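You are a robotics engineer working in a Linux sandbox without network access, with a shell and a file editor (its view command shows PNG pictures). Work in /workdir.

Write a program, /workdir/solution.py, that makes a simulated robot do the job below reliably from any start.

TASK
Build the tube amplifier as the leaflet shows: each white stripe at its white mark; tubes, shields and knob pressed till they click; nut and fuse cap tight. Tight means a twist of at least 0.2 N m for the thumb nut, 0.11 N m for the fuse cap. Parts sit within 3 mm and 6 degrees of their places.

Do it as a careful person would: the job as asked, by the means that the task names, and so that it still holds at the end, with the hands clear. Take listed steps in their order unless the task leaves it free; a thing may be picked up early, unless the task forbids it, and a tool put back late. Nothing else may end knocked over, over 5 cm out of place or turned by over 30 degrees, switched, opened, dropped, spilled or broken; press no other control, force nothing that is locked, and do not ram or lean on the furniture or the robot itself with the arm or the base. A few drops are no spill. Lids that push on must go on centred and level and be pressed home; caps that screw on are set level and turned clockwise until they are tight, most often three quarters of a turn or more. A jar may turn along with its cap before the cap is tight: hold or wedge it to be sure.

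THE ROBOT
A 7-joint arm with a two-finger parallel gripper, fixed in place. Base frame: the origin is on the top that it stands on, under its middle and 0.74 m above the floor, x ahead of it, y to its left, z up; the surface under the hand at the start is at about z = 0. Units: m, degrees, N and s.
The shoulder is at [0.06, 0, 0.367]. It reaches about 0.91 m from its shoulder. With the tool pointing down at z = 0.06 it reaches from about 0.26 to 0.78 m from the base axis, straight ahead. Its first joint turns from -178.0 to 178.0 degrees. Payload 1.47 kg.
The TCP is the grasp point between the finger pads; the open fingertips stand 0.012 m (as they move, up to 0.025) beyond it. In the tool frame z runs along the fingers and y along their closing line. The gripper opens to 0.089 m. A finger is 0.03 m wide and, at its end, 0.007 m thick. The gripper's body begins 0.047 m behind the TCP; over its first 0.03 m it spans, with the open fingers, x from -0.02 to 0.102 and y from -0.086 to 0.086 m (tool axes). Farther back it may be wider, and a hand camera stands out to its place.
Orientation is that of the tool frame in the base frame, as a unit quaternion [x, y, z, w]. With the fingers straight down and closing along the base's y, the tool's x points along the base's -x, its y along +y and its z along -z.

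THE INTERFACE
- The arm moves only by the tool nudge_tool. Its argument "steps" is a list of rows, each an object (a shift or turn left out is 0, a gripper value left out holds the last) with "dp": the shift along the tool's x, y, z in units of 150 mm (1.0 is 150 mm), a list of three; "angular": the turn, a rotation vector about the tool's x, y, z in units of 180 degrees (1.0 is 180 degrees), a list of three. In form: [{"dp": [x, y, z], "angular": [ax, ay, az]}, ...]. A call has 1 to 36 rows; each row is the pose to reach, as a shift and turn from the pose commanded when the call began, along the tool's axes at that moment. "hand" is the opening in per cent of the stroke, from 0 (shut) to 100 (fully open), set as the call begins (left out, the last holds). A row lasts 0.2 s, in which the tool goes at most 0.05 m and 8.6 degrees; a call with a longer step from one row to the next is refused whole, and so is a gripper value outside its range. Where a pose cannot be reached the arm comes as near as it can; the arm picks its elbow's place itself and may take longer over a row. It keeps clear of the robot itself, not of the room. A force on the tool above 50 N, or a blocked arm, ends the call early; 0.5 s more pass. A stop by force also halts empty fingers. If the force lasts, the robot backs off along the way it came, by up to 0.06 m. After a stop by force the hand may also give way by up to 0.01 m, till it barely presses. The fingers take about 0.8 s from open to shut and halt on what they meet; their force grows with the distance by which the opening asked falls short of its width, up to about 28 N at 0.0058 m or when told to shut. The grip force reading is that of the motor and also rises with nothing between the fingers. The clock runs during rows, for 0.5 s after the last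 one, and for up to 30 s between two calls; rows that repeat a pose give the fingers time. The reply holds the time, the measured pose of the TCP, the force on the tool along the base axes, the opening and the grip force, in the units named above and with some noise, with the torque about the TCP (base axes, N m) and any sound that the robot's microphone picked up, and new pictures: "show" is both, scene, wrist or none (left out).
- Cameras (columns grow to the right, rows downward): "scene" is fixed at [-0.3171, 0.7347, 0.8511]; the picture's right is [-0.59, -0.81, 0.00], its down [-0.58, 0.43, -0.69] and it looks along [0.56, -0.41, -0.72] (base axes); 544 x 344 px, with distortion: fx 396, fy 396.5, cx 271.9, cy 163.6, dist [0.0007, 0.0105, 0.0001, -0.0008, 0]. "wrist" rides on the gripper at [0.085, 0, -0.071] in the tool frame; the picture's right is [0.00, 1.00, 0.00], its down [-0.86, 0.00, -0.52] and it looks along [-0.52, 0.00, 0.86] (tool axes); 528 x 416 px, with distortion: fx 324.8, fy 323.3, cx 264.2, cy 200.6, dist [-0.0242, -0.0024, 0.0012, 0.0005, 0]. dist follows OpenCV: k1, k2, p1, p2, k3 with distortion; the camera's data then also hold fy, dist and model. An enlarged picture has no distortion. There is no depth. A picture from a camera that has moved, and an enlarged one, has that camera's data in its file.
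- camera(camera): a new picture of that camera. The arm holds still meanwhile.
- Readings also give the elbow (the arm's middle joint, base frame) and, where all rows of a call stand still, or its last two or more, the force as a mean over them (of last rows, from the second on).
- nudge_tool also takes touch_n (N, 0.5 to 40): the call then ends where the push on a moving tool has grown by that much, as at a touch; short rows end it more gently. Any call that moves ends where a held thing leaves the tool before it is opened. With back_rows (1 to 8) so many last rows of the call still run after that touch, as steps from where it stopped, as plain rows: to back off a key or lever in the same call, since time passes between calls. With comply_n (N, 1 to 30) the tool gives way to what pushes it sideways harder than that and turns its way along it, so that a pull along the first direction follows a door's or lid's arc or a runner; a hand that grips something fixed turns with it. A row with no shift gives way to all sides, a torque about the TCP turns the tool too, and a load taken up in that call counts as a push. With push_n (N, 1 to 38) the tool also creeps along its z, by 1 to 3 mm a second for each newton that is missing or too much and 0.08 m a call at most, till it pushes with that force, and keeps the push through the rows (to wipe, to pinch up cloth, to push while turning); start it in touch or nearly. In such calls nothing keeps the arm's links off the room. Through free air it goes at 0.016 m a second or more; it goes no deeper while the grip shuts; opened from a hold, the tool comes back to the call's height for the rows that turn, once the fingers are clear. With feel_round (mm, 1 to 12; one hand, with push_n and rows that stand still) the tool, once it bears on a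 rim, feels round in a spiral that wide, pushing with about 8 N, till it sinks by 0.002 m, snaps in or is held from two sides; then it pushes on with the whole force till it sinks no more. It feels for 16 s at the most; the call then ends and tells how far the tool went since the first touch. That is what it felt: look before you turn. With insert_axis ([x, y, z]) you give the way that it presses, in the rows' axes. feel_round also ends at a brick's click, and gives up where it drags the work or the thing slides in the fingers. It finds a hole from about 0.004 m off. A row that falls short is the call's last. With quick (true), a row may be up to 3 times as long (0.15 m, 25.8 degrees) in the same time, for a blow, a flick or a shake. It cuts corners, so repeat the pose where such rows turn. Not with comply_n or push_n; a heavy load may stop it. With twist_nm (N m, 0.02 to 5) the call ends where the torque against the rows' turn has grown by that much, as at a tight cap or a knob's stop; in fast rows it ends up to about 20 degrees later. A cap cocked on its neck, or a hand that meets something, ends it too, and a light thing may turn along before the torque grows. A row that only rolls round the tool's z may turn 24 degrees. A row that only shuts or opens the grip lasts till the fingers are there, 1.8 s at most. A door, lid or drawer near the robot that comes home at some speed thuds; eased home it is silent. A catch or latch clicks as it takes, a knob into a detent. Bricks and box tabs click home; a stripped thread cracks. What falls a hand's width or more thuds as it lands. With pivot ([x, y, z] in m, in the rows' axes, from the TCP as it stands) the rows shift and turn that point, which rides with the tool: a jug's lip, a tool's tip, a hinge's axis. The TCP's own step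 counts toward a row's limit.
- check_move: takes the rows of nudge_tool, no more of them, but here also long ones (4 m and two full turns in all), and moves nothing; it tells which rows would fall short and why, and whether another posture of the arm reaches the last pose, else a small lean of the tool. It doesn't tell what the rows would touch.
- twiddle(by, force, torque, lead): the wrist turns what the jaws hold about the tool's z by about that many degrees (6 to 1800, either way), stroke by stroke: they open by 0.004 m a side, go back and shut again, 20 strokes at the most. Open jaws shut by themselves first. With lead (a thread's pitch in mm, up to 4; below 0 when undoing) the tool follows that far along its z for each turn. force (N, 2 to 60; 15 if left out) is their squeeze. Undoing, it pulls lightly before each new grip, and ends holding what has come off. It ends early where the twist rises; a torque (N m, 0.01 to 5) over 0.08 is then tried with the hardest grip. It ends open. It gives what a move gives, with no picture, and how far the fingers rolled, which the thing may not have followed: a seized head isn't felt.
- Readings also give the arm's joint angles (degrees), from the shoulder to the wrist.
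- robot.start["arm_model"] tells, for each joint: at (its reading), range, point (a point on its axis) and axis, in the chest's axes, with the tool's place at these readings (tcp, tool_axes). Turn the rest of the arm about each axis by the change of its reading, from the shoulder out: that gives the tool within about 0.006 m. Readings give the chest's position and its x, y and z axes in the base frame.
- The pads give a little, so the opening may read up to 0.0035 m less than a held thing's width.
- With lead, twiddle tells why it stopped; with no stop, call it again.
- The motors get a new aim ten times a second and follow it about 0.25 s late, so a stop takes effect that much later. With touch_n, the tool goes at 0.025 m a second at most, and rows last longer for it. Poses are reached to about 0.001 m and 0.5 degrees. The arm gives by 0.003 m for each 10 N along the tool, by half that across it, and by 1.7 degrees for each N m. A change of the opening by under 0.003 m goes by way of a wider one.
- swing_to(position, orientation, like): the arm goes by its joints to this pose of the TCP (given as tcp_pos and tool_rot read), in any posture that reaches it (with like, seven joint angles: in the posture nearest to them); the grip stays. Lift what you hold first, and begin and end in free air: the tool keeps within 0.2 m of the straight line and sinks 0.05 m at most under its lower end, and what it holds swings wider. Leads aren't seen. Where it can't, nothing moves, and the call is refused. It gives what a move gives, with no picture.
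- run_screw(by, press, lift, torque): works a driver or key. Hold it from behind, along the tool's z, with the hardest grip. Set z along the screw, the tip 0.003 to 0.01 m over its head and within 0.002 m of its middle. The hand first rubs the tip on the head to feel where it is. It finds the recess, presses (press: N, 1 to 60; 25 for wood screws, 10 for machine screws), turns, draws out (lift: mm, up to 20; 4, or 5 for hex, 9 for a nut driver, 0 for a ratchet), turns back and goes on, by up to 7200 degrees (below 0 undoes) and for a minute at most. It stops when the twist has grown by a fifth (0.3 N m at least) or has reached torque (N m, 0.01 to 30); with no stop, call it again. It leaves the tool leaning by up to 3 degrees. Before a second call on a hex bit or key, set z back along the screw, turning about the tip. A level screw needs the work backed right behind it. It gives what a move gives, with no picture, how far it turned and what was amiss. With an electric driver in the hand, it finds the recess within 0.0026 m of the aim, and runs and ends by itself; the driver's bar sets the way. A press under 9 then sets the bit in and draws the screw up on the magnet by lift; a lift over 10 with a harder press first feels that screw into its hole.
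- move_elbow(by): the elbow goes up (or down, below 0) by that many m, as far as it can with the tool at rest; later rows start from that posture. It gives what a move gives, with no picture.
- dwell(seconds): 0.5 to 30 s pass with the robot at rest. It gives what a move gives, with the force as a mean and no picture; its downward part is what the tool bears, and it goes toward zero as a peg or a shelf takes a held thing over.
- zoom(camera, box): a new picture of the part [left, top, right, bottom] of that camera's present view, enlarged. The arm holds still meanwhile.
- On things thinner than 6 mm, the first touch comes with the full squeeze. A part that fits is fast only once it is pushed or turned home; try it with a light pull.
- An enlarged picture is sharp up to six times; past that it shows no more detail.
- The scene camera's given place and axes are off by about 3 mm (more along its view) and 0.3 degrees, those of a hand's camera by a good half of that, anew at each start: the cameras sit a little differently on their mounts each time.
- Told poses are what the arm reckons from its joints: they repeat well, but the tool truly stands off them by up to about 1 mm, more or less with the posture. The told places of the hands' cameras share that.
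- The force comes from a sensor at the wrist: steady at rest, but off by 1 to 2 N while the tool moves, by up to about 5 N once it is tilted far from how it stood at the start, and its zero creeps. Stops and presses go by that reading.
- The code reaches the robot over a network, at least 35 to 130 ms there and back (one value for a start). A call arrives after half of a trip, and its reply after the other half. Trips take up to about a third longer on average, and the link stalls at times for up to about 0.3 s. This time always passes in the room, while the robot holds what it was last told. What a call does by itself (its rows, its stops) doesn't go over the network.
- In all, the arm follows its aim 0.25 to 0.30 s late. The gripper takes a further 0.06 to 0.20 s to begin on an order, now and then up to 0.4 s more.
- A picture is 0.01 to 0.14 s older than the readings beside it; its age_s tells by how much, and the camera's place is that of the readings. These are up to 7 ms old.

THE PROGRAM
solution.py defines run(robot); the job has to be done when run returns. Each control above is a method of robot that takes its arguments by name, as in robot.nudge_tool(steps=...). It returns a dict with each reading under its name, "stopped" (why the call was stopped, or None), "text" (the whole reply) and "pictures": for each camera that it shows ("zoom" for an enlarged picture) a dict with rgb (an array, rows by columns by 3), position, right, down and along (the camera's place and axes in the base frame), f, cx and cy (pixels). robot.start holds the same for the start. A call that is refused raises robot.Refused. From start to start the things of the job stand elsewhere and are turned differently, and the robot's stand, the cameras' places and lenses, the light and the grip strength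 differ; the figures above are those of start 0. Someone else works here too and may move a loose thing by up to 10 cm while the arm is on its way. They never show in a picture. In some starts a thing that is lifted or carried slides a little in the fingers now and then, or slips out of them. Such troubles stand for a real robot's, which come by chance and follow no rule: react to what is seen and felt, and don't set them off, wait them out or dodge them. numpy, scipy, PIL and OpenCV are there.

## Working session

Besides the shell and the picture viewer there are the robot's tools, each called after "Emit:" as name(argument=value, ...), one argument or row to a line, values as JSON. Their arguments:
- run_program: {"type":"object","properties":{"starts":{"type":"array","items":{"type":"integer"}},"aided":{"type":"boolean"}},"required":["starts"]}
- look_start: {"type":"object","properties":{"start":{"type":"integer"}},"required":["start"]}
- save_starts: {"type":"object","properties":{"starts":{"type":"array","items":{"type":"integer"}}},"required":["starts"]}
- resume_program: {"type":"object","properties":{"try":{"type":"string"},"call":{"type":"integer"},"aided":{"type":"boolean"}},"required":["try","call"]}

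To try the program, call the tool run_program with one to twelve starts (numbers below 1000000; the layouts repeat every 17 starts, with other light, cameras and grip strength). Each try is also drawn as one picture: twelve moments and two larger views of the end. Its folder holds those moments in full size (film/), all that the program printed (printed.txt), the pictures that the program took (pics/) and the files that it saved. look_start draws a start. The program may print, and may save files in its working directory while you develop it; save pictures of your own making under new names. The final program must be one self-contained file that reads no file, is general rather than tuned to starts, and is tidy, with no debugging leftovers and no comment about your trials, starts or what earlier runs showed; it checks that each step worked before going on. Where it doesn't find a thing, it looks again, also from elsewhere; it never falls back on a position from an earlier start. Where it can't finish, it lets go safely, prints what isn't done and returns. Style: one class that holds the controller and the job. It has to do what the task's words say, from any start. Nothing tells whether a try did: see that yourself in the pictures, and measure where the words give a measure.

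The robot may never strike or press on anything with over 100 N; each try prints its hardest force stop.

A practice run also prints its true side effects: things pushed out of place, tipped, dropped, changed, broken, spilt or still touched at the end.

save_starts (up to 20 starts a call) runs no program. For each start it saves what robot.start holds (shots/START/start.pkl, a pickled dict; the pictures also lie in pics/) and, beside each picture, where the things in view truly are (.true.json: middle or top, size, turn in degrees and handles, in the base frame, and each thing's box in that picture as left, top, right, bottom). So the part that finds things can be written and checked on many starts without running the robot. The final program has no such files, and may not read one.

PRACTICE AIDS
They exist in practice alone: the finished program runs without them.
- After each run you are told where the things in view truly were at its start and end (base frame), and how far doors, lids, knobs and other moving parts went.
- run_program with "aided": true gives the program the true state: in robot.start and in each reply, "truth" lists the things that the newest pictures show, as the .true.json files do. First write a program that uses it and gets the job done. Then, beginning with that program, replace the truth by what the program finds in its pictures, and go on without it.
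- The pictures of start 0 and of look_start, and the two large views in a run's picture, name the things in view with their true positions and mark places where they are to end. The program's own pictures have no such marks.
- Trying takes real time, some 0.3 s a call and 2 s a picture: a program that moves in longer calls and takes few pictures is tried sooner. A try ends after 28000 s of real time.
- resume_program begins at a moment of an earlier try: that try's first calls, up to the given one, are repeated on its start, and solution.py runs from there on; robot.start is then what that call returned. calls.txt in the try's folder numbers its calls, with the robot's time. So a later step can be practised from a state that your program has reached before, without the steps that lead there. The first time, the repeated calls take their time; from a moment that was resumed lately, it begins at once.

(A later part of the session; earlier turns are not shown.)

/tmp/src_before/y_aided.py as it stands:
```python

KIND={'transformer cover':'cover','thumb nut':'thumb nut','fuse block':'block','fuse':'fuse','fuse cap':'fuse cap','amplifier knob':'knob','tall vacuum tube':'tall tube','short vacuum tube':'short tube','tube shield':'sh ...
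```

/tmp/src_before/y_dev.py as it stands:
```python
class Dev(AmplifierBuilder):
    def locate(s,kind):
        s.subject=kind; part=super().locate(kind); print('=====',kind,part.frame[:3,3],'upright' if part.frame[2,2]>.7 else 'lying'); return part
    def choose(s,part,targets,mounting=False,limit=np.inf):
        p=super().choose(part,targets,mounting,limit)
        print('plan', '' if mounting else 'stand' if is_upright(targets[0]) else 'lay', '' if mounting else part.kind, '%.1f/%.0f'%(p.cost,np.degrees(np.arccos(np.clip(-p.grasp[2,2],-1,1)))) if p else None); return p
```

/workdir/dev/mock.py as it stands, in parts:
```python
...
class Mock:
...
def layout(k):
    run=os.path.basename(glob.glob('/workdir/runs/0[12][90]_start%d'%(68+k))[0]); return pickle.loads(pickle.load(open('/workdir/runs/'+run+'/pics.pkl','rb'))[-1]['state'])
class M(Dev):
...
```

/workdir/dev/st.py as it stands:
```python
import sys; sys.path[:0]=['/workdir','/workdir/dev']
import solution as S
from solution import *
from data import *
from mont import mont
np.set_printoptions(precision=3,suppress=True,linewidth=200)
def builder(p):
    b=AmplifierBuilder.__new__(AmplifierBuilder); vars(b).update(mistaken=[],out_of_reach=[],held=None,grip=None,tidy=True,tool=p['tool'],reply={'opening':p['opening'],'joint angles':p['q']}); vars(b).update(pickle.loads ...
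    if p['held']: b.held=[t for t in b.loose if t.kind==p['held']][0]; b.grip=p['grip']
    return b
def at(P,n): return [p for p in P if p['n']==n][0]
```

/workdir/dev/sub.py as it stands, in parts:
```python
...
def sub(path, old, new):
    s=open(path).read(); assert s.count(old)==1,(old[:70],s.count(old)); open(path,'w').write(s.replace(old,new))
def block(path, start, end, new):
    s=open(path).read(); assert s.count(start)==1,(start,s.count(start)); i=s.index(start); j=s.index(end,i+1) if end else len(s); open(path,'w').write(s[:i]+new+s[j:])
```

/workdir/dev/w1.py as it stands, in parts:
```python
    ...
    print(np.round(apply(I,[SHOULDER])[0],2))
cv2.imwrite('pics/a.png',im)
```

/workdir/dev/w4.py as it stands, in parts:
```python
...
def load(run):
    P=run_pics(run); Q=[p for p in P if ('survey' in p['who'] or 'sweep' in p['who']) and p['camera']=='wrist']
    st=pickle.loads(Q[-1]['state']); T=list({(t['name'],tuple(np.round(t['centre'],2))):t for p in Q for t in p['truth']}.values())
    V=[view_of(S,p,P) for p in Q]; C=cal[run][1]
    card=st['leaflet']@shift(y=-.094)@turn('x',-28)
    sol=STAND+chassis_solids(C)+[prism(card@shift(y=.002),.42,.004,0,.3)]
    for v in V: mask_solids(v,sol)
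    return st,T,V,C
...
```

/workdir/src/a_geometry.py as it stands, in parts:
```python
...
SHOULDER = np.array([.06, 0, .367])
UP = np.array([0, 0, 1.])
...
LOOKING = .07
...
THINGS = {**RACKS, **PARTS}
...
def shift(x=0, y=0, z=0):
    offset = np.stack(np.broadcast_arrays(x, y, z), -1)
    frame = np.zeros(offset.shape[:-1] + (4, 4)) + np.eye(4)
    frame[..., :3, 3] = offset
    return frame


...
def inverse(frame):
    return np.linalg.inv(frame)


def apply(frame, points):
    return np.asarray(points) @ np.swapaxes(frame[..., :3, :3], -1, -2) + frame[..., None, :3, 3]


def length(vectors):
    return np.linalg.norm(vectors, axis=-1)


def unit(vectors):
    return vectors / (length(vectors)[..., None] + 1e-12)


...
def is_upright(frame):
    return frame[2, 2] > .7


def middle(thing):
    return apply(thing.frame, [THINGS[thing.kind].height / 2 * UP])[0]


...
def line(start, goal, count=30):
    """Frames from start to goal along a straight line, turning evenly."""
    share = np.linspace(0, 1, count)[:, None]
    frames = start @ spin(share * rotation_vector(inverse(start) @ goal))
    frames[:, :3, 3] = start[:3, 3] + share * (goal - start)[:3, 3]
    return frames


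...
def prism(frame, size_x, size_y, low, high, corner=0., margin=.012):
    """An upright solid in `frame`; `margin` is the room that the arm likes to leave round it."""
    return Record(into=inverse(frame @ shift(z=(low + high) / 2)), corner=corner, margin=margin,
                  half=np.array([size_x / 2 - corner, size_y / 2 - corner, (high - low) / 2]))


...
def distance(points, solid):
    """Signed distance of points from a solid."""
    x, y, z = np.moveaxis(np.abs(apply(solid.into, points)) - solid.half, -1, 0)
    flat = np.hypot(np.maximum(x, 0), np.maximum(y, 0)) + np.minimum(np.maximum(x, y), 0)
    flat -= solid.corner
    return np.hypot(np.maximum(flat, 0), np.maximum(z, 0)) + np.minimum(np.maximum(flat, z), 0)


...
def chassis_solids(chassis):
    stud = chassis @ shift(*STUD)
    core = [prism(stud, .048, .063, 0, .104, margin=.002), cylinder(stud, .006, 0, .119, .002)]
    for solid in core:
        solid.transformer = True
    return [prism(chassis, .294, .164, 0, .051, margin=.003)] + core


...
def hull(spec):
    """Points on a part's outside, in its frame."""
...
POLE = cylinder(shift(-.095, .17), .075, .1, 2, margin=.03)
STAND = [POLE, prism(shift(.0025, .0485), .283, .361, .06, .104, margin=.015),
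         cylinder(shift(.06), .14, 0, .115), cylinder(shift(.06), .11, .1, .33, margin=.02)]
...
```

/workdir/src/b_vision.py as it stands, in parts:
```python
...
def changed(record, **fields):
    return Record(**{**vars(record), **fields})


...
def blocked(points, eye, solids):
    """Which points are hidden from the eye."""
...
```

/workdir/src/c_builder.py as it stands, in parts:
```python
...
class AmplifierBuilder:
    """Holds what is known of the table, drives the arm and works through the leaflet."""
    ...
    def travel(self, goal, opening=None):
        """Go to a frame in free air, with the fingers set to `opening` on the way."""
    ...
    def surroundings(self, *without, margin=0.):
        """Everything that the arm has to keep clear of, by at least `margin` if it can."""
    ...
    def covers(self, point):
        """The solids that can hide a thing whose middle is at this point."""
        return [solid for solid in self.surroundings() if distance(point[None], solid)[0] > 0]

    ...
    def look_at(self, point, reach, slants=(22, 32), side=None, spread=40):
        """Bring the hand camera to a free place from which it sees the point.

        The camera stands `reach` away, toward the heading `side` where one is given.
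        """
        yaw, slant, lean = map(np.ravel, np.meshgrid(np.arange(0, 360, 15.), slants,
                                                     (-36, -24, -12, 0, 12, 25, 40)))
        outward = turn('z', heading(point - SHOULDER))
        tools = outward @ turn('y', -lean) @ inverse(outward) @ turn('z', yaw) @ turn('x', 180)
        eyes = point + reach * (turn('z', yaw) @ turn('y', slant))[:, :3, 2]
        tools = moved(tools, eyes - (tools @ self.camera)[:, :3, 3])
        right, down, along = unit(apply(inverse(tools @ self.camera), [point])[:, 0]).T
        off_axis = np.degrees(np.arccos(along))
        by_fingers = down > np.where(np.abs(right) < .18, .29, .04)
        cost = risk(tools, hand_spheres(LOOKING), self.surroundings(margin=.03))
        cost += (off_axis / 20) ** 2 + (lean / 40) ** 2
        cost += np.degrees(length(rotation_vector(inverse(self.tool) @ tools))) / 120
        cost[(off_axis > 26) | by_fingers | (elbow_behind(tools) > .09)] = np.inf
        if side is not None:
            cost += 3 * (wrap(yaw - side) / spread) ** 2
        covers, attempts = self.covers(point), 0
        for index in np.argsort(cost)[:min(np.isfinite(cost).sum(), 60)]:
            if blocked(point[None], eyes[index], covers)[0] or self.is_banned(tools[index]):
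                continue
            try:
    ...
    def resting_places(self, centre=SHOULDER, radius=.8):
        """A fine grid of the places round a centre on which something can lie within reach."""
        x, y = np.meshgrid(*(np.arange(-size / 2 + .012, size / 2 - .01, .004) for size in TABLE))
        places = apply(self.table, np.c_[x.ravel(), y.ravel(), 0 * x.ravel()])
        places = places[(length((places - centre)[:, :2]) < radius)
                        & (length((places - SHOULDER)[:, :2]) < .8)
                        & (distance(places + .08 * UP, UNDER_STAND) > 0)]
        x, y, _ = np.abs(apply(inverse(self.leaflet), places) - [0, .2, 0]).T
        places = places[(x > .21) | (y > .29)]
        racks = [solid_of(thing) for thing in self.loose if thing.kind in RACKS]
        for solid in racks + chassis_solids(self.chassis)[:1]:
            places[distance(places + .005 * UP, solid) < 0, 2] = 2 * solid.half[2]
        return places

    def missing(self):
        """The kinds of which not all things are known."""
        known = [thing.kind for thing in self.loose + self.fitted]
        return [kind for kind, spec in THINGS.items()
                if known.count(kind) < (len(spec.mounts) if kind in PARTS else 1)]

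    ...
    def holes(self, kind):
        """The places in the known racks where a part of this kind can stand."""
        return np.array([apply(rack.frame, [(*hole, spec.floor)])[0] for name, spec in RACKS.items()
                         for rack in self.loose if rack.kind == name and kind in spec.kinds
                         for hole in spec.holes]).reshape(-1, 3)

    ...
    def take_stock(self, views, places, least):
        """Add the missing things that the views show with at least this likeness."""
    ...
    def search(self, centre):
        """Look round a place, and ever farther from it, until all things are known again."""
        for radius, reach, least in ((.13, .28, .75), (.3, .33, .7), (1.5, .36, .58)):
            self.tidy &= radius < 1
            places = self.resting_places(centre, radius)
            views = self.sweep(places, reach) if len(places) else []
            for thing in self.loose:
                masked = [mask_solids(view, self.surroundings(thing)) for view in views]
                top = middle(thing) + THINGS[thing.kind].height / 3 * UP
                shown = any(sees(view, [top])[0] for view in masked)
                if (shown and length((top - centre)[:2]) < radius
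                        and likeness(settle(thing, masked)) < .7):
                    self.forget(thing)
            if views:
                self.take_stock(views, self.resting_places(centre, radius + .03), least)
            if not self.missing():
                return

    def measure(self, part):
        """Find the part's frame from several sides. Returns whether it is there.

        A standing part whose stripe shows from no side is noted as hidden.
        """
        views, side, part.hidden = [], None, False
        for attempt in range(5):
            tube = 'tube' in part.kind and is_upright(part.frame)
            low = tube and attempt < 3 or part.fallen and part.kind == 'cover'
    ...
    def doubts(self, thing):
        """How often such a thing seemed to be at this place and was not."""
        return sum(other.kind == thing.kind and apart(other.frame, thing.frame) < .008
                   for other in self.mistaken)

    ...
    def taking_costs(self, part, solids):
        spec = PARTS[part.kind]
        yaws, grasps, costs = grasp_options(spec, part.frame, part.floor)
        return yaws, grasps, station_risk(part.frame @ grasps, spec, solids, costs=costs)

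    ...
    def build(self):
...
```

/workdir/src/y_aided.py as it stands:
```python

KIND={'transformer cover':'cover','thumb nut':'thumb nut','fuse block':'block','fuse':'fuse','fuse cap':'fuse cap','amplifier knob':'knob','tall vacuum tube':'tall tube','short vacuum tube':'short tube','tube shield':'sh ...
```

```bash
cd /workdir; for r in runs/02[2-9]_* runs/03[0-6]_*; do [ -f $r/printed.txt ] || continue; t=$(grep -hE '^(survey|cover|thumb nut|fuse|fuse cap|knob|tall tube|short tube|shield):' $r/printed.txt | cut -c1-40 | tr '\n' '|'); e=$(grep -hE '^(All done|Not done)' $r/printed.txt | cut -c1-25); inj=$(grep -cE 'class (Lose|Drop|Stress)|def _drop|INJECT' $r/solution.py); echo "$(basename $r) [$e] $t"; done | cut -c1-200
```

```text
022_start85 [Not done: cover, thumb nu] cover: it does not go in|cover: it does not go in|cover: it does not go in|cover: it does not go in|cover: it does not go in|cover: it does not go in|
022_start87 [Not done: cover, thumb nu] cover: it does not go in|cover: it does not go in|cover: it does not go in|cover: it does not go in|cover: it does not go in|cover: it does not go in|
022_start90 [] fuse: there is no way to take it|fuse: there is no way to take it|fuse: there is no way to take it|fuse: there is no way to take it|fuse: there is no way to take it|
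022_start93 [All done.] thumb nut: it slipped out of the fingers|
022_start97 [All done.] 
022_start99 [] fuse: there is no way to take it|fuse: there is no way to take it|fuse: there is no way to take it|fuse: there is no way to take it|fuse: there is no way to take it|
023_start102 [] 
023_start103 [] 
023_start105 [] 
023_start108 [] 
023_start110 [] 
023_start112 [] 
023_start113 [] 
023_start117 [] 
024_start113 [] 
025_start102 [] 
025_start107 [] 
025_start112 [] 
025_start113 [] 
026_start119 [] fuse cap: it slipped out of the fingers|fuse: there is no way to take it|fuse: there is no way to take it|fuse: there is no way to take it|
026_start123 [] fuse: there is no way to take it|fuse: there is no way to take it|fuse: there is no way to take it|
026_start127 [] fuse cap: there is no way to take it|fuse cap: there is no way to take it|fuse cap: there is no way to take it|
026_start130 [] fuse: there is no way to take it|fuse: there is no way to take it|fuse: there is no way to take it|
026_start132 [] fuse: the fingers did not close on it|cover: there is no way to take it|cover: there is no way to take it|cover: there is no way to take it|
026_start134 [] fuse: there is no way to take it|fuse: there is no way to take it|fuse: there is no way to take it|
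027_start127 [] fuse cap: it is nowhere to be seen|fuse cap: it is nowhere to be seen|fuse cap: it is nowhere to be seen|
028_start132 [] cover: it is nowhere to be seen|cover: it is nowhere to be seen|cover: it is nowhere to be seen|
031_start136 [All done.] 
031_start137 [All done.] tall tube: it does not go in|tall tube: it does not go in|shield: it slipped out of the fingers|
031_start138 [All done.] 
031_start139 [All done.] 
031_start140 [All done.] 
031_start141 [Not done: thumb nut, fuse] 
031_start142 [Not done: tall tube, shor] 
031_start143 [Not done: thumb nut, fuse] 
032_start136 [] 
032_start138 [] 
033_start144 [All done.] 
033_start145 [All done.] 
033_start146 [All done.] 
033_start147 [All done.] 
033_start148 [All done.] 
033_start149 [All done.] 
033_start150 [All done.] 
033_start151 [] survey: the chassis is not seen well eno|fuse cap: the fingers did not close on i|fuse cap: it does not catch the thread|
034_start152 [All done.] fuse cap: the fingers met something|
034_start153 [All done.] 
034_start154 [All done.] 
034_start155 [All done.] tall tube: it slipped out of the fingers|
034_start156 [All done.] 
034_start157 [All done.] 
034_start158 [All done.] 
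034_start159 [All done.] cover: it does not go in|
035_start151 [All done.] cover: the fingers did not close on it|
035_start152 [All done.] thumb nut: the fingers did not close on |
035_start159 [Not done: thumb nut, fuse] thumb nut: it does not catch the thread|thumb nut: it slipped out of the fingers|
035_start160 [All done.] 
035_start161 [Not done: thumb nut, fuse] cover: it slipped out of the fingers|thumb nut: it does not catch the thread|thumb nut: it slipped out of the fingers|
035_start162 [All done.] 
035_start163 [All done.] thumb nut: it slipped out of the fingers|thumb nut: it slipped out of the fingers|
035_start164 [All done.] 
036_start165 [All done.] thumb nut: lost|fuse cap: lost|short tube: lost|shield: lost|shield: it does not go in|
036_start166 [All done.] thumb nut: it does not catch the thread|thumb nut: it slipped out of the fingers|fuse: lost|fuse cap: lost|short tube: lost|
036_start167 [] cover: lost|thumb nut: lost|fuse: there is no way to take it|fuse: there is no way to take it|
036_start169 [] thumb nut: lost|fuse: lost|fuse cap: lost|knob: lost|shield: lost|shield: lost|
036_start171 [] cover: lost|thumb nut: lost|fuse: lost|fuse cap: lost|tall tube: lost|tall tube: lost|
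036_start172 [] cover: lost|thumb nut: lost|fuse: lost|fuse: there is no way to take it|fuse: there is no way to take it|fuse: there is no way to take it|fuse: there is no way to take it|fuse: there i
036_start174 [] cover: lost|thumb nut: it does not catch the thread|thumb nut: it slipped out of the fingers|fuse cap: it does not catch the thread|fuse cap: it slipped out of the fingers|knob: it sli
036_start176 [] thumb nut: it does not catch the thread|thumb nut: it slipped out of the fingers|fuse: lost|fuse cap: lost|knob: it slipped out of the fingers|short tube: lost|short tube: lost|
```

```bash
cd /workdir; cat dev/mock2.py; cat > dev/t2.py <<'E'
from st import *
import glob
def layout(k):
    run=os.path.basename(glob.glob('/workdir/runs/0[12][90]_start%d'%(68+k))[0]); return pickle.loads(pickle.load(open('/workdir/runs/'+run+'/pics.pkl','rb'))[-1]['state'])
import matplotlib; matplotlib.use('Agg'); import matplotlib.pyplot as plt
fig,ax=plt.subplots(1,1,figsize=(12,10)); col=dict(zip(THINGS,'k gray red gold cyan blue brown green lime magenta'.split()))
for s in range(17):
    st=layout(s); I=inverse(st['table'])
    for t in st['loose']:
        p=apply(I,[middle(t)])[0]; ax.plot(p[0],p[1],'o' if is_upright(t.frame) else 'x',color=col[t.kind]); ax.text(p[0],p[1],str(s),fontsize=7)
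    c=apply(I@st['chassis'],[[-.147,-.082,0],[.147,-.082,0],[.147,.082,0],[-.147,.082,0],[-.147,-.082,0]]); ax.plot(c[:,0],c[:,1],'r-',lw=.4)
    r=apply(I,[[.06,0,0],[.16,0,0]]); ax.plot(r[:,0],r[:,1],'b-'); ax.plot(r[0,0],r[0,1],'bs'); ax.text(r[0,0],r[0,1]-.015,str(s))
ax.set_aspect(1); ax.set_xlim(-.5,.5); ax.set_ylim(-.5,.42); ax.set_title(str(col)); plt.tight_layout(); plt.savefig('pics/a.png',dpi=90)
E
python3 dev/t2.py
```

```text
import sys; sys.path[:0]=['/workdir','/workdir/dev']
from mock import *
class M2(M):
    def survey(s):
        super().survey()
        for t in s.loose:
            if t.kind in PARTS and 'tube' not in t.kind:
                pose='lying' if t.kind in('fuse','shield') or (t.kind=='cover' and s.rnd.random()<.6) else 'overturned'
                R=resting_frames(t.kind,pose); s.forget(t)
                for i in range(200):
                    c=middle(t)*[1,1,0]+np.r_[s.rnd.normal(size=2)*.06,0]; pl=s.resting_places(c,.004)
                    if not len(pl): continue
                    f=shift(*pl[0])@R[s.rnd.integers(len(R))]; n=changed(t,frame=f,floor=pl[0,2],fallen=True)
                    pts=apply(f,np.outer([0,.5,1],PARTS[t.kind].height*UP))
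                    if min(distance(pts,so).min() for so in s.surroundings())>min(PARTS[t.kind].width/2,PARTS[t.kind].height/2 if pose!='lying' else 1)*.9*(pose=='lying')-1e-4 and min(distance(middle(n)[None]+.01*UP,so)[0] for so in s.surroundings() if so.margin>.002)>span(PARTS[t.kind])/2+.005: break
                s.loose.append(n)
    def put_down(s,t,fl):
        p=s.held; super().put_down(t,fl)
        if not is_upright(p.frame) and p.fallen: p.frame=moved(p.frame,-.005*UP)
        if p.kind=='cover': p.frame=moved(s.tool@s.grip,0*UP); p.frame=t if is_upright(t) else moved(t,((.028 if abs(t[2,0])>.7 else .035)-t[2,3])*UP)
for k in map(int,sys.argv[1:]) if __name__=='__main__' else []:
    r=Mock(k%17); b=M2(r); b.k=k; r.b=b; t=time.time(); f=io.StringIO()
    with contextlib.redirect_stdout(f): b.build()
    L=[l for l in f.getvalue().split('\n') if not l.startswith(('[','height','stroke','stock','rack','twist','tight'))]
    txt=' '.join((l.split('[')[0] if l[:3]=='===' else l).replace('===== ','| ') for l in L)
    txt=txt.replace('thumb ','').replace(' tube','').replace('fuse cap','cap'); txt=re.sub(r'drag cost (\d+\.\d)\d*',r'drag \1',txt); txt=re.sub(r'slide costs \[.*?\]','',txt)
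    txt=re.sub(r'\| (tall|short)[^|]*','',txt); txt=re.sub(r'(stand|lay) (nut|cap|knob|cover|shield|fuse)',r'\1',txt).replace('plan ','')
    print(k,'%.0fs'%(time.time()-t),re.sub(' +',' ',txt)[:500],flush=True)Traceback (most recent call last):
  File "/workdir/dev/t2.py", line 5, in <module>
    import matplotlib; matplotlib.use('Agg'); import matplotlib.pyplot as plt
    ^^^^^^^^^^^^^^^^^
ModuleNotFoundError: No module named 'matplotlib'
```

```bash
cd /workdir; cat > dev/t2.py <<'E'
from st import *
import glob
def layout(k):
    run=os.path.basename(glob.glob('/workdir/runs/0[12][90]_start%d'%(68+k))[0]); return pickle.loads(pickle.load(open('/workdir/runs/'+run+'/pics.pkl','rb'))[-1]['state'])
im=np.full((950,1100,3),255,np.uint8); px=lambda p:(int(550+1050*p[0]),int(430-1050*p[1]))
col=dict(zip(THINGS,[(0,0,0),(128,128,128),(0,0,255),(0,200,230),(255,255,0),(255,0,0),(40,70,140),(0,130,0),(0,255,0),(255,0,255)]))
for i,(k,c) in enumerate(col.items()): cv2.putText(im,k,(5+105*i,15),0,.5,c,1)
for s in range(17):
    st=layout(s); I=inverse(st['table'])
    for t in st['loose']:
        p=apply(I,[middle(t)])[0]; cv2.circle(im,px(p),5,col[t.kind],-1 if is_upright(t.frame) else 1); cv2.putText(im,str(s),px(p+[.005,0,0]),0,.35,(0,0,0),1)
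    c=apply(I@st['chassis'],[[-.147,-.082,0],[.147,-.082,0],[.147,.082,0],[-.147,.082,0]]); cv2.polylines(im,[np.int32([px(q) for q in c])],True,(150,150,255),1)
    r=apply(I,[[.06,0,0],[.11,0,0]]); cv2.line(im,px(r[0]),px(r[1]),(255,0,0),1); cv2.putText(im,'R%d'%s,px(r[0]),0,.45,(255,0,0),1)
cv2.rectangle(im,px((-.49,.41)),px((.49,-.41)),(0,0,0),1)
cv2.imwrite('pics/a.png',im)
E
python3 dev/t2.py
```

```text
(no output)
```

View /workdir/pics/a.png

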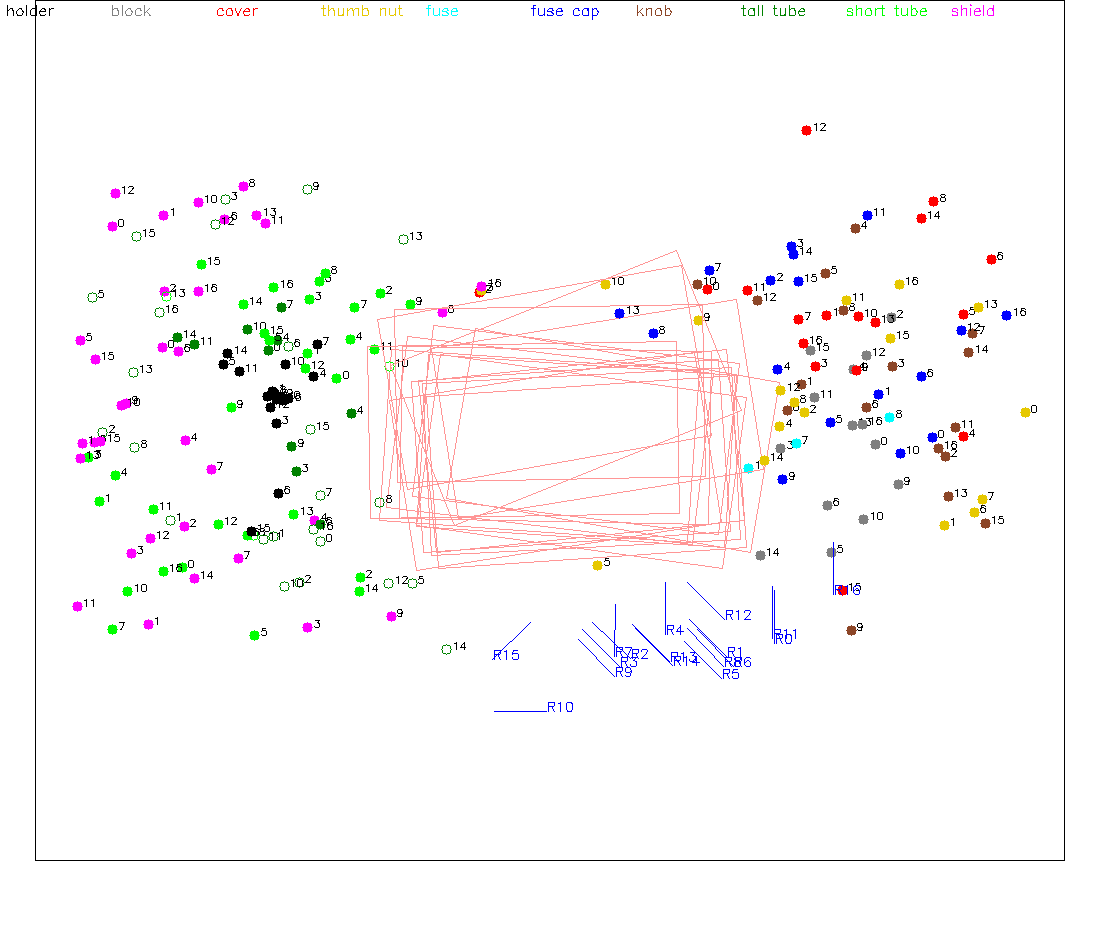

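```bash
cd /workdir; cp -r src dev/src_bak_0500; cat > dev/t3.py <<'E'
import sys; sys.path[:0]=['/workdir/dev']
from sub import *
sub(A,"prism(shift(.0025, .0485), .283, .361, .06, .104, margin=.015)","prism(shift(.0025, .0485), .283, .361, .063, .104, margin=.015)")
sub(C,'''        The camera stands `reach` away, toward the heading `side` where one is given.
        """
        yaw, slant, lean = map(np.ravel, np.meshgrid(np.arange(0, 360, 15.), slants,
                                                     (-36, -24, -12, 0, 12, 25, 40)))
''','''        The camera stands `reach` away, toward the heading `side` where one is given. It looks at
        one of the `slants`, or more from the side where something is overhead.
        """
        yaw, slant, lean = map(np.ravel, np.meshgrid(np.arange(0, 360, 15.), (*slants, 42, 52),
                                                     (-36, -24, -12, 0, 12, 25, 40)))
''')
sub(C,"        cost += (off_axis / 20) ** 2 + (lean / 40) ** 2\n","        cost += (off_axis / 20) ** 2 + (lean / 40) ** 2 + 5 * ~np.isin(slant, slants)\n")
sub(C,'''            places[distance(places + .005 * UP, solid) < 0, 2] = 2 * solid.half[2]
        return places
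''','''            gaps = distance(places + solid.half[2] * UP, solid)
            places[gaps < 0, 2] = 2 * solid.half[2]
            places = places[(gaps > 0) | (gaps < -.005)]
        return places
''')
sub(C,'''                self.take_stock(views, self.resting_places(centre, radius + .03), least)
            if not self.missing():
                return
''','''                self.take_stock(views, self.resting_places(centre, radius + .03), least)
            self.look_into_block()
            if not self.missing():
                return

    def look_into_block(self):
        """A standing fuse hardly shows from afar, so look closely at its hole."""
        for hole in self.holes('fuse'):
            fuse = Record(kind='fuse', frame=shift(*hole), floor=hole[2], fallen=False)
            if 'fuse' in self.missing() and self.doubts(fuse) < 2:
                (self.loose if self.measure(fuse) else self.mistaken).append(fuse)
''')
E
python3 dev/t3.py; cat dev/sub.py; grep -n "for index in np.argsort(cost)" src/c_builder.py
```

```text
A,B,C='/workdir/src/a_geometry.py','/workdir/src/b_vision.py','/workdir/src/c_builder.py'
def sub(path, old, new):
    s=open(path).read(); assert s.count(old)==1,(old[:70],s.count(old)); open(path,'w').write(s.replace(old,new))
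def block(path, start, end, new):
    s=open(path).read(); assert s.count(start)==1,(start,s.count(start)); i=s.index(start); j=s.index(end,i+1) if end else len(s); open(path,'w').write(s[:i]+new+s[j:])
243:        for index in np.argsort(cost)[:min(np.isfinite(cost).sum(), 60)]:
```

```bash
cd /workdir; grep -n "blocked(" src/*.py; cat > dev/t3.py <<'E'
import sys; sys.path[:0]=['/workdir/dev']
from sub import *
block(B,'def blocked(points, eye, solids):','def find_table','''def blocked(point, eyes, solids):
    """From which of the eyes the point is hidden."""
    steps, ways = np.geomspace(.002, .3, 36)[:, None, None], eyes - point
    rays = point + np.minimum(steps, length(ways)[:, None] - .03) * unit(ways)
    return np.any([distance(rays, solid) < -.0005 for solid in solids], (0, 1))


''')
block(C,'        covers, attempts = self.covers(point), 0\n','    def sweep','''        free = np.argsort(cost)[:np.isfinite(cost).sum()]
        free = free[~blocked(point, eyes[free], self.covers(point))]
        for tool in itertools.islice(itertools.filterfalse(self.is_banned, tools[free]), 4):
            with contextlib.suppress(RuntimeError):
                self.travel(tool, LOOKING)
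                return True
        return False

''')
E
python3 dev/t3.py; sed -n 218,252p src/c_builder.py
```

```text
src/b_vision.py:601:def blocked(points, eye, solids):
src/c_builder.py:244:            if blocked(point[None], eyes[index], covers)[0] or self.is_banned(tools[index]):
        view = self.picture(middle(part), .7 * np.hypot(spec.height, span(spec)) + .045)
        return mask_solids(view, self.covers(middle(part)))

    def look_at(self, point, reach, slants=(22, 32), side=None, spread=40):
        """Bring the hand camera to a free place from which it sees the point.

        The camera stands `reach` away, toward the heading `side` where one is given. It looks at
        one of the `slants`, or more from the side where something is overhead.
        """
        yaw, slant, lean = map(np.ravel, np.meshgrid(np.arange(0, 360, 15.), (*slants, 42, 52),
                                                     (-36, -24, -12, 0, 12, 25, 40)))
        outward = turn('z', heading(point - SHOULDER))
        tools = outward @ turn('y', -lean) @ inverse(outward) @ turn('z', yaw) @ turn('x', 180)
        eyes = point + reach * (turn('z', yaw) @ turn('y', slant))[:, :3, 2]
        tools = moved(tools, eyes - (tools @ self.camera)[:, :3, 3])
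        right, down, along = unit(apply(inverse(tools @ self.camera), [point])[:, 0]).T
        off_axis = np.degrees(np.arccos(along))
        by_fingers = down > np.where(np.abs(right) < .18, .29, .04)
        cost = risk(tools, hand_spheres(LOOKING), self.surroundings(margin=.03))
        cost += (off_axis / 20) ** 2 + (lean / 40) ** 2 + 5 * ~np.isin(slant, slants)
        cost += np.degrees(length(rotation_vector(inverse(self.tool) @ tools))) / 120
        cost[(off_axis > 26) | by_fingers | (elbow_behind(tools) > .09)] = np.inf
        if side is not None:
            cost += 3 * (wrap(yaw - side) / spread) ** 2
        free = np.argsort(cost)[:np.isfinite(cost).sum()]
        free = free[~blocked(point, eyes[free], self.covers(point))]
        for tool in itertools.islice(itertools.filterfalse(self.is_banned, tools[free]), 4):
            with contextlib.suppress(RuntimeError):
                self.travel(tool, LOOKING)
                return True
        return False

    def sweep(self, places, reach):
        """Views from above that together show each of the places twice, as far as that can be."""
        cells = np.unique(np.round(places / .04), axis=0) * .04 + .02 * UP
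```

```bash
cd /workdir; cat > dev/mock3.py <<'E'
import sys; sys.path[:0]=['/workdir','/workdir/dev']
import mock
from mock import *
L=[mock.layout(k) for k in range(17)]
FAR=max(length((middle(t)-SHOULDER)[:2]) for st in L for t in st['loose'])
LEFT=('holder','tall tube','short tube','shield')
def mixed(seed):
    r=np.random.default_rng(seed); k=seed%17
    while True:
        i,j=r.integers(17,size=2); st=copy.deepcopy(L[k]); things=[]
        for src,left in ((i,True),(j,False)):
            D=st['table']@shift(*r.normal(size=2)*.008)@inverse(L[src]['table'])
            things+=[changed(t,frame=D@t.frame) for t in L[src]['loose'] if (t.kind in LEFT)==left]
        if len(things)!=13: continue
        body=chassis_solids(st['chassis'])[0]; ok=True
        for t in things:
            pts=apply(t.frame,hull(THINGS[t.kind])); m=middle(t)
            ok&=distance(pts,body).min()>.012 and length((m-SHOULDER)[:2])<FAR and length(m[:2])>.15
            ok&=distance(m[None]*[1,1,0]+.08*UP,STAND[1])[0]>(0 if t.kind in('fuse','block') else .02 if t.kind=='holder' else .04)
            ok&=all(length((m-middle(o))[:2])>.06 for o in things if (o.kind in LEFT)!=(t.kind in LEFT))
        if ok: st['loose']=things; print('mix',k,i,j); return st
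class M3(M):
    def survey(s):
        mock.layout=lambda k: mixed(s.k); super().survey()
for k in map(int,sys.argv[1:]) if __name__=='__main__' else []:
    r=Mock(k%17); b=M3(r); b.k=k; r.b=b; t=time.time(); f=io.StringIO()
    with contextlib.redirect_stdout(f): b.build()
    Ls=[l for l in f.getvalue().split('\n') if not l.startswith(('[','height','stroke','stock','rack','twist','tight'))]
    txt=' '.join((l.split('[')[0] if l[:3]=='===' else l).replace('===== ','| ') for l in Ls)
    txt=txt.replace('thumb ','').replace(' tube','').replace('fuse cap','cap').replace('plan ',''); txt=re.sub(' +',' ',txt)
    worst=max(map(float,re.findall(r'(\d+\.\d)/',txt)),default=0)
    bad='All done' not in txt or 'NOLOOK' in txt or ':' in txt
    print(k,'%.0fs'%(time.time()-t),'BAD '+txt[:900] if bad else 'ok %s worst %.0f'%(txt[:12],worst),flush=True)
E
dev/mk.sh y_aided.py y_dev.py; export OMP_NUM_THREADS=1 OPENBLAS_NUM_THREADS=1; (timeout 560 python3 dev/mock3.py $(seq 0 2 50) > /tmp/m1 2>&1 & timeout 560 python3 dev/mock3.py $(seq 1 2 51) > /tmp/m2 2>&1; wait); cat /tmp/m1 /tmp/m2
```

```text
2170 /workdir/solution.py
0 14s ok mix 0 14 10  worst 7
2 15s ok mix 2 14 4 | worst 6
4 13s ok mix 4 4 6 |  worst 6
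6 18s ok mix 6 12 5 | worst 14
8 15s ok mix 8 0 6 |  worst 5
10 20s ok mix 10 13 16 worst 9
12 23s ok mix 12 5 7 | worst 6
14 15s ok mix 14 14 12 worst 5
16 20s ok mix 16 16 11 worst 5
18 13s ok mix 1 15 6 | worst 8
20 15s ok mix 3 15 4 | worst 5
22 142s BAD mix 5 13 6 | cover 0.2/0 | nut 4.7/0 | fuse 1.4/16 | cap 3.2/16 | knob 1.5/8 | tall stand tall 2.5/90 | tall 0.0/0 | tall stand tall None lay tall None stand tall None lay tall None stand tall None lay tall None stand tall None lay tall None stand tall None lay tall None stand tall None lay tall None stand tall None lay tall None stand tall None lay tall None stand tall None lay tall None stand tall None lay tall None stand tall None lay tall None tall: there is no way to take it SEARCH | tall stand tall None lay tall None stand tall None lay tall None stand tall None lay tall None stand tall None lay tall None stand tall None lay tall None stand tall None lay tall None stand tall None lay tall None stand tall None lay tall None stand tall None lay tall None stand tall None lay tall None stand tall None lay tall None tall: there is no way to take it SEARCH | tall stand tall None lay tall
24 16s ok mix 7 1 7 |  worst 7
26 17s ok mix 9 14 8 s worst 5
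28 21s ok mix 11 5 12  worst 7
30 18s ok mix 13 1 4 | worst 5
32 19s BAD mix 15 15 12 | cover None stand cover None None stand cover None None stand cover None None stand cover None None stand cover None None stand cover None None stand cover None None stand cover None None stand cover None None stand cover None None stand cover None cover: there is no way to take it SEARCH | cover None stand cover None None stand cover None None stand cover None None stand cover None None stand cover None None stand cover None None stand cover None None stand cover None None stand cover None None stand cover None None stand cover None cover: there is no way to take it SEARCH | cover None stand cover None None stand cover None None stand cover None None stand cover None None stand cover None None stand cover None None stand cover None None stand cover None None stand cover None None stand cover None None stand cover None cover: there is no way to take it SEARCH | cover None s
34 16s ok mix 0 1 0 |  worst 10
36 17s ok mix 2 6 3 st worst 6
38 35s BAD mix 4 11 8 stand cap 0.8/8 | cover 0.3/8 | nut 5.1/8 | fuse 2.5/16 | cap 6.4/16 | knob 3.1/16 | tall 0.3/8 | tall stand tall 1.6/65 | tall 0.0/0 | short 2.2/16 | short 0.6/8 | shield None stand shield None None stand shield None None stand shield None None stand shield None None stand shield None None stand shield None None stand shield None None stand shield None None stand shield None None stand shield None None stand shield None shield: there is no way to take it SEARCH | shield None stand shield None None stand shield None None stand shield None None stand shield None None stand shield None None stand shield None None stand shield None None stand shield None None stand shield None None stand shield None None stand shield None shield: there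 is no way to take it SEARCH | shield None stand shield None None stand shield None None stand shield None None stand shield None None stand shield
40 30s BAD mix 6 14 5 | cover 0.3/8 | nut 7.9/16 | fuse 14.4/25 | cap 4.3/16 | knob None stand knob None None stand knob None None stand knob None None stand knob None None stand knob None None stand knob None None stand knob None None stand knob None None stand knob None None stand knob None None stand knob None knob: there is no way to take it SEARCH | knob None stand knob None None stand knob None None stand knob None None stand knob None None stand knob None None stand knob None None stand knob None None stand knob None None stand knob None None stand knob None None stand knob None knob: there is no way to take it SEARCH | knob None stand knob None None stand knob None None stand knob None None stand knob None None stand knob None None stand knob None None stand knob None None stand knob None None stand knob None None stand knob None None stand knob None knob: there is no way to take it SEARCH 
42 15s ok mix 8 1 13 | worst 12
44 18s ok mix 10 11 2  worst 5
1 15s ok mix 1 14 7 | worst 6
3 133s BAD mix 3 13 1 | cover 0.3/8 | nut 5.5/0 | fuse 2.5/25 | cap 6.6/16 | knob 2.7/16 | tall stand tall 2.2/78 | tall 0.3/8 | tall stand tall None lay tall None stand tall None lay tall None stand tall None lay tall None stand tall None lay tall None stand tall None lay tall None stand tall None lay tall None stand tall None lay tall None stand tall None lay tall None stand tall None lay tall None stand tall None lay tall None stand tall None lay tall None tall: there is no way to take it SEARCH | tall stand tall None lay tall None stand tall None lay tall None stand tall None lay tall None stand tall None lay tall None stand tall None lay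 tall None stand tall None lay tall None stand tall None lay tall None stand tall None lay tall None stand tall None lay tall None stand tall None lay tall None stand tall None lay tall None tall: there is no way to take it SEARCH | tall stand tall None lay tal
5 13s ok mix 5 4 6 |  worst 4
7 16s ok mix 7 16 10  worst 9
9 25s BAD mix 9 7 14 | cover 0.4/8 | nut 5.2/8 | fuse 2.5/25 | cap None stand cap None None stand cap None None stand cap None None stand cap None None stand cap None None stand cap None None stand cap None None stand cap None None stand cap None None stand cap None None stand cap None cap: there is no way to take it SEARCH | cap None stand cap None None stand cap None None stand cap None None stand cap None None stand cap None None stand cap None None stand cap None None stand cap None None stand cap None None stand cap None None stand cap None cap: there is no way to take it SEARCH | cap None stand cap None None stand cap None None stand cap None None stand cap None None stand cap None None stand cap None None stand cap None None stand cap None None stand cap None None stand cap None None stand cap None cap: there is no way to take it SEARCH | cap None stand cap None None stand cap None None sta
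11 18s ok mix 11 2 2 | worst 12
13 18s ok mix 13 15 14 worst 14
15 19s ok mix 15 15 15 worst 4
17 19s ok mix 0 7 6 |  worst 7
19 19s ok mix 2 10 7 s worst 6
21 18s ok mix 4 6 11 s worst 14
23 15s ok mix 6 0 6 |  worst 5
25 18s ok mix 8 10 3 | worst 7
27 16s ok mix 10 0 11  worst 5
29 18s ok mix 12 12 16 worst 5
31 16s ok mix 14 3 16  worst 4
33 19s ok mix 16 1 11  worst 5
35 18s ok mix 1 15 2 | worst 7
37 19s ok mix 3 2 11 s worst 5
39 17s ok mix 5 11 5 | worst 8
41 20s ok mix 7 16 12  worst 5
43 16s ok mix 9 2 16 | worst 5
45 19s ok mix 11 7 13  worst 8
47 20s ok mix 13 1 12  worst 5
```

```bash
cd /workdir; cat > dev/t4.py <<'E'
import sys; sys.path[:0]=['/workdir','/workdir/dev']
from mock3 import *
np.set_printoptions(precision=3,suppress=True,linewidth=200)
print(FAR)
for seed,kind in ((22,'tall tube'),(32,'cover'),(38,'shield'),(40,'knob'),(3,'tall tube'),(9,'fuse cap')):
    st=mixed(seed); b=AmplifierBuilder.__new__(AmplifierBuilder); vars(b).update(st); b.fitted=[]
    for t in b.loose:
        if t.kind==kind:
            t.floor=t.frame[2,3] if is_upright(t.frame) else 0
            sol=b.surroundings(t); c=b.taking_costs(t,sol)[2].min()
            if c>10:
                m=middle(t); card=sol[-2]
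                print(seed,kind,m,'r',length((m-SHOULDER)[:2]).round(3),'cost',c,'leaflet frame',apply(inverse(b.leaflet),[m])[0],'table',apply(inverse(b.table),[m])[0],'w/o leaflet',b.taking_costs(t,sol[:-2])[2].min(),'w/o stand',b.taking_costs(t,sol[4:])[2].min())
for k,st in enumerate(L):
    print(k,apply(inverse(st['table']),[st['leaflet'][:3,3]])[0],[(t.kind,apply(inverse(st['leaflet']),[middle(t)])[0][:2]) for t in st['loose'] if abs(apply(inverse(st['leaflet']),[middle(t)])[0][0])<.27 and apply(inverse(st['leaflet']),[middle(t)])[0][1]>-.14])
E
python3 dev/t4.py
```

```text
0.7454998323272782
mix 5 13 6
22 tall tube [ 0.569 -0.067  0.017] r 0.514 cost inf leaflet frame [-0.119 -0.09   0.017] table [-0.15   0.171  0.017] w/o leaflet 1.1237049990585914 w/o stand inf
mix 15 15 12
32 cover [0.625 0.157 0.029] r 0.587 cost inf leaflet frame [0.216 0.001 0.029] table [0.234 0.292 0.029] w/o leaflet 3.2932734533337933e-12 w/o stand inf
mix 4 11 8
38 shield [0.459 0.39  0.039] r 0.558 cost inf leaflet frame [-0.204 -0.064  0.039] table [-0.28   0.204  0.039] w/o leaflet 3.4479850077410842e-12 w/o stand inf
mix 6 14 5
40 knob [ 0.273 -0.324  0.009] r 0.388 cost inf leaflet frame [ 0.218 -0.075  0.009] table [0.26  0.153 0.009] w/o leaflet 4.965645852032925e-12 w/o stand inf
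mix 3 13 1
3 tall tube [ 0.51  -0.129  0.017] r 0.468 cost inf leaflet frame [-0.138 -0.108  0.017] table [-0.16   0.185  0.017] w/o leaflet 0.9928958138980495 w/o stand inf
mix 9 7 14
9 fuse cap [ 0.234 -0.412  0.013] r 0.447 cost inf leaflet frame [ 0.191 -0.087  0.013] table [0.237 0.176 0.013] w/o leaflet 4.2804521793404175e-12 w/o stand inf
0 [0.005 0.282 0.   ] []
1 [-0.101  0.229  0.   ] [('shield', array([-0.268, -0.006]))]
2 [-0.057  0.283  0.   ] []
3 [-0.019  0.288  0.   ] [('fuse cap', array([ 0.253, -0.104]))]
4 [-0.074  0.261  0.   ] []
5 [-0.033  0.265  0.   ] []
6 [0.041 0.224 0.   ] [('short tube', array([-0.262, -0.079]))]
7 [-0.01   0.284  0.   ] [('fuse cap', array([ 0.164, -0.13 ]))]
8 [-0.013  0.295  0.   ] []
9 [0.049 0.27  0.   ] []
10 [-0.056  0.289  0.   ] []
11 [0.012 0.297 0.   ] []
12 [-0.033  0.282  0.   ] []
13 [-0.023  0.295  0.   ] [('tall tube', array([-0.117, -0.114])), ('shield', array([-0.256, -0.091]))]
14 [-0.033  0.283  0.   ] [('fuse cap', array([ 0.264, -0.116]))]
15 [0.018 0.295 0.   ] []
16 [0.033 0.289 0.   ] []
```

```bash
cd /workdir; python3 - <<'E'
import sys; sys.path[:0]=['/workdir/dev']
from sub import *
sub('/workdir/dev/mock3.py',"            ok&=all(length","            ok&=distance(pts*[1,1,0],prism(st['leaflet'],.42,.19,-1,1)).min()>.002\n            ok&=all(length")
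E
dev/mk.sh y_aided.py y_dev.py z_log.py
```

```text
2213 /workdir/solution.py
```

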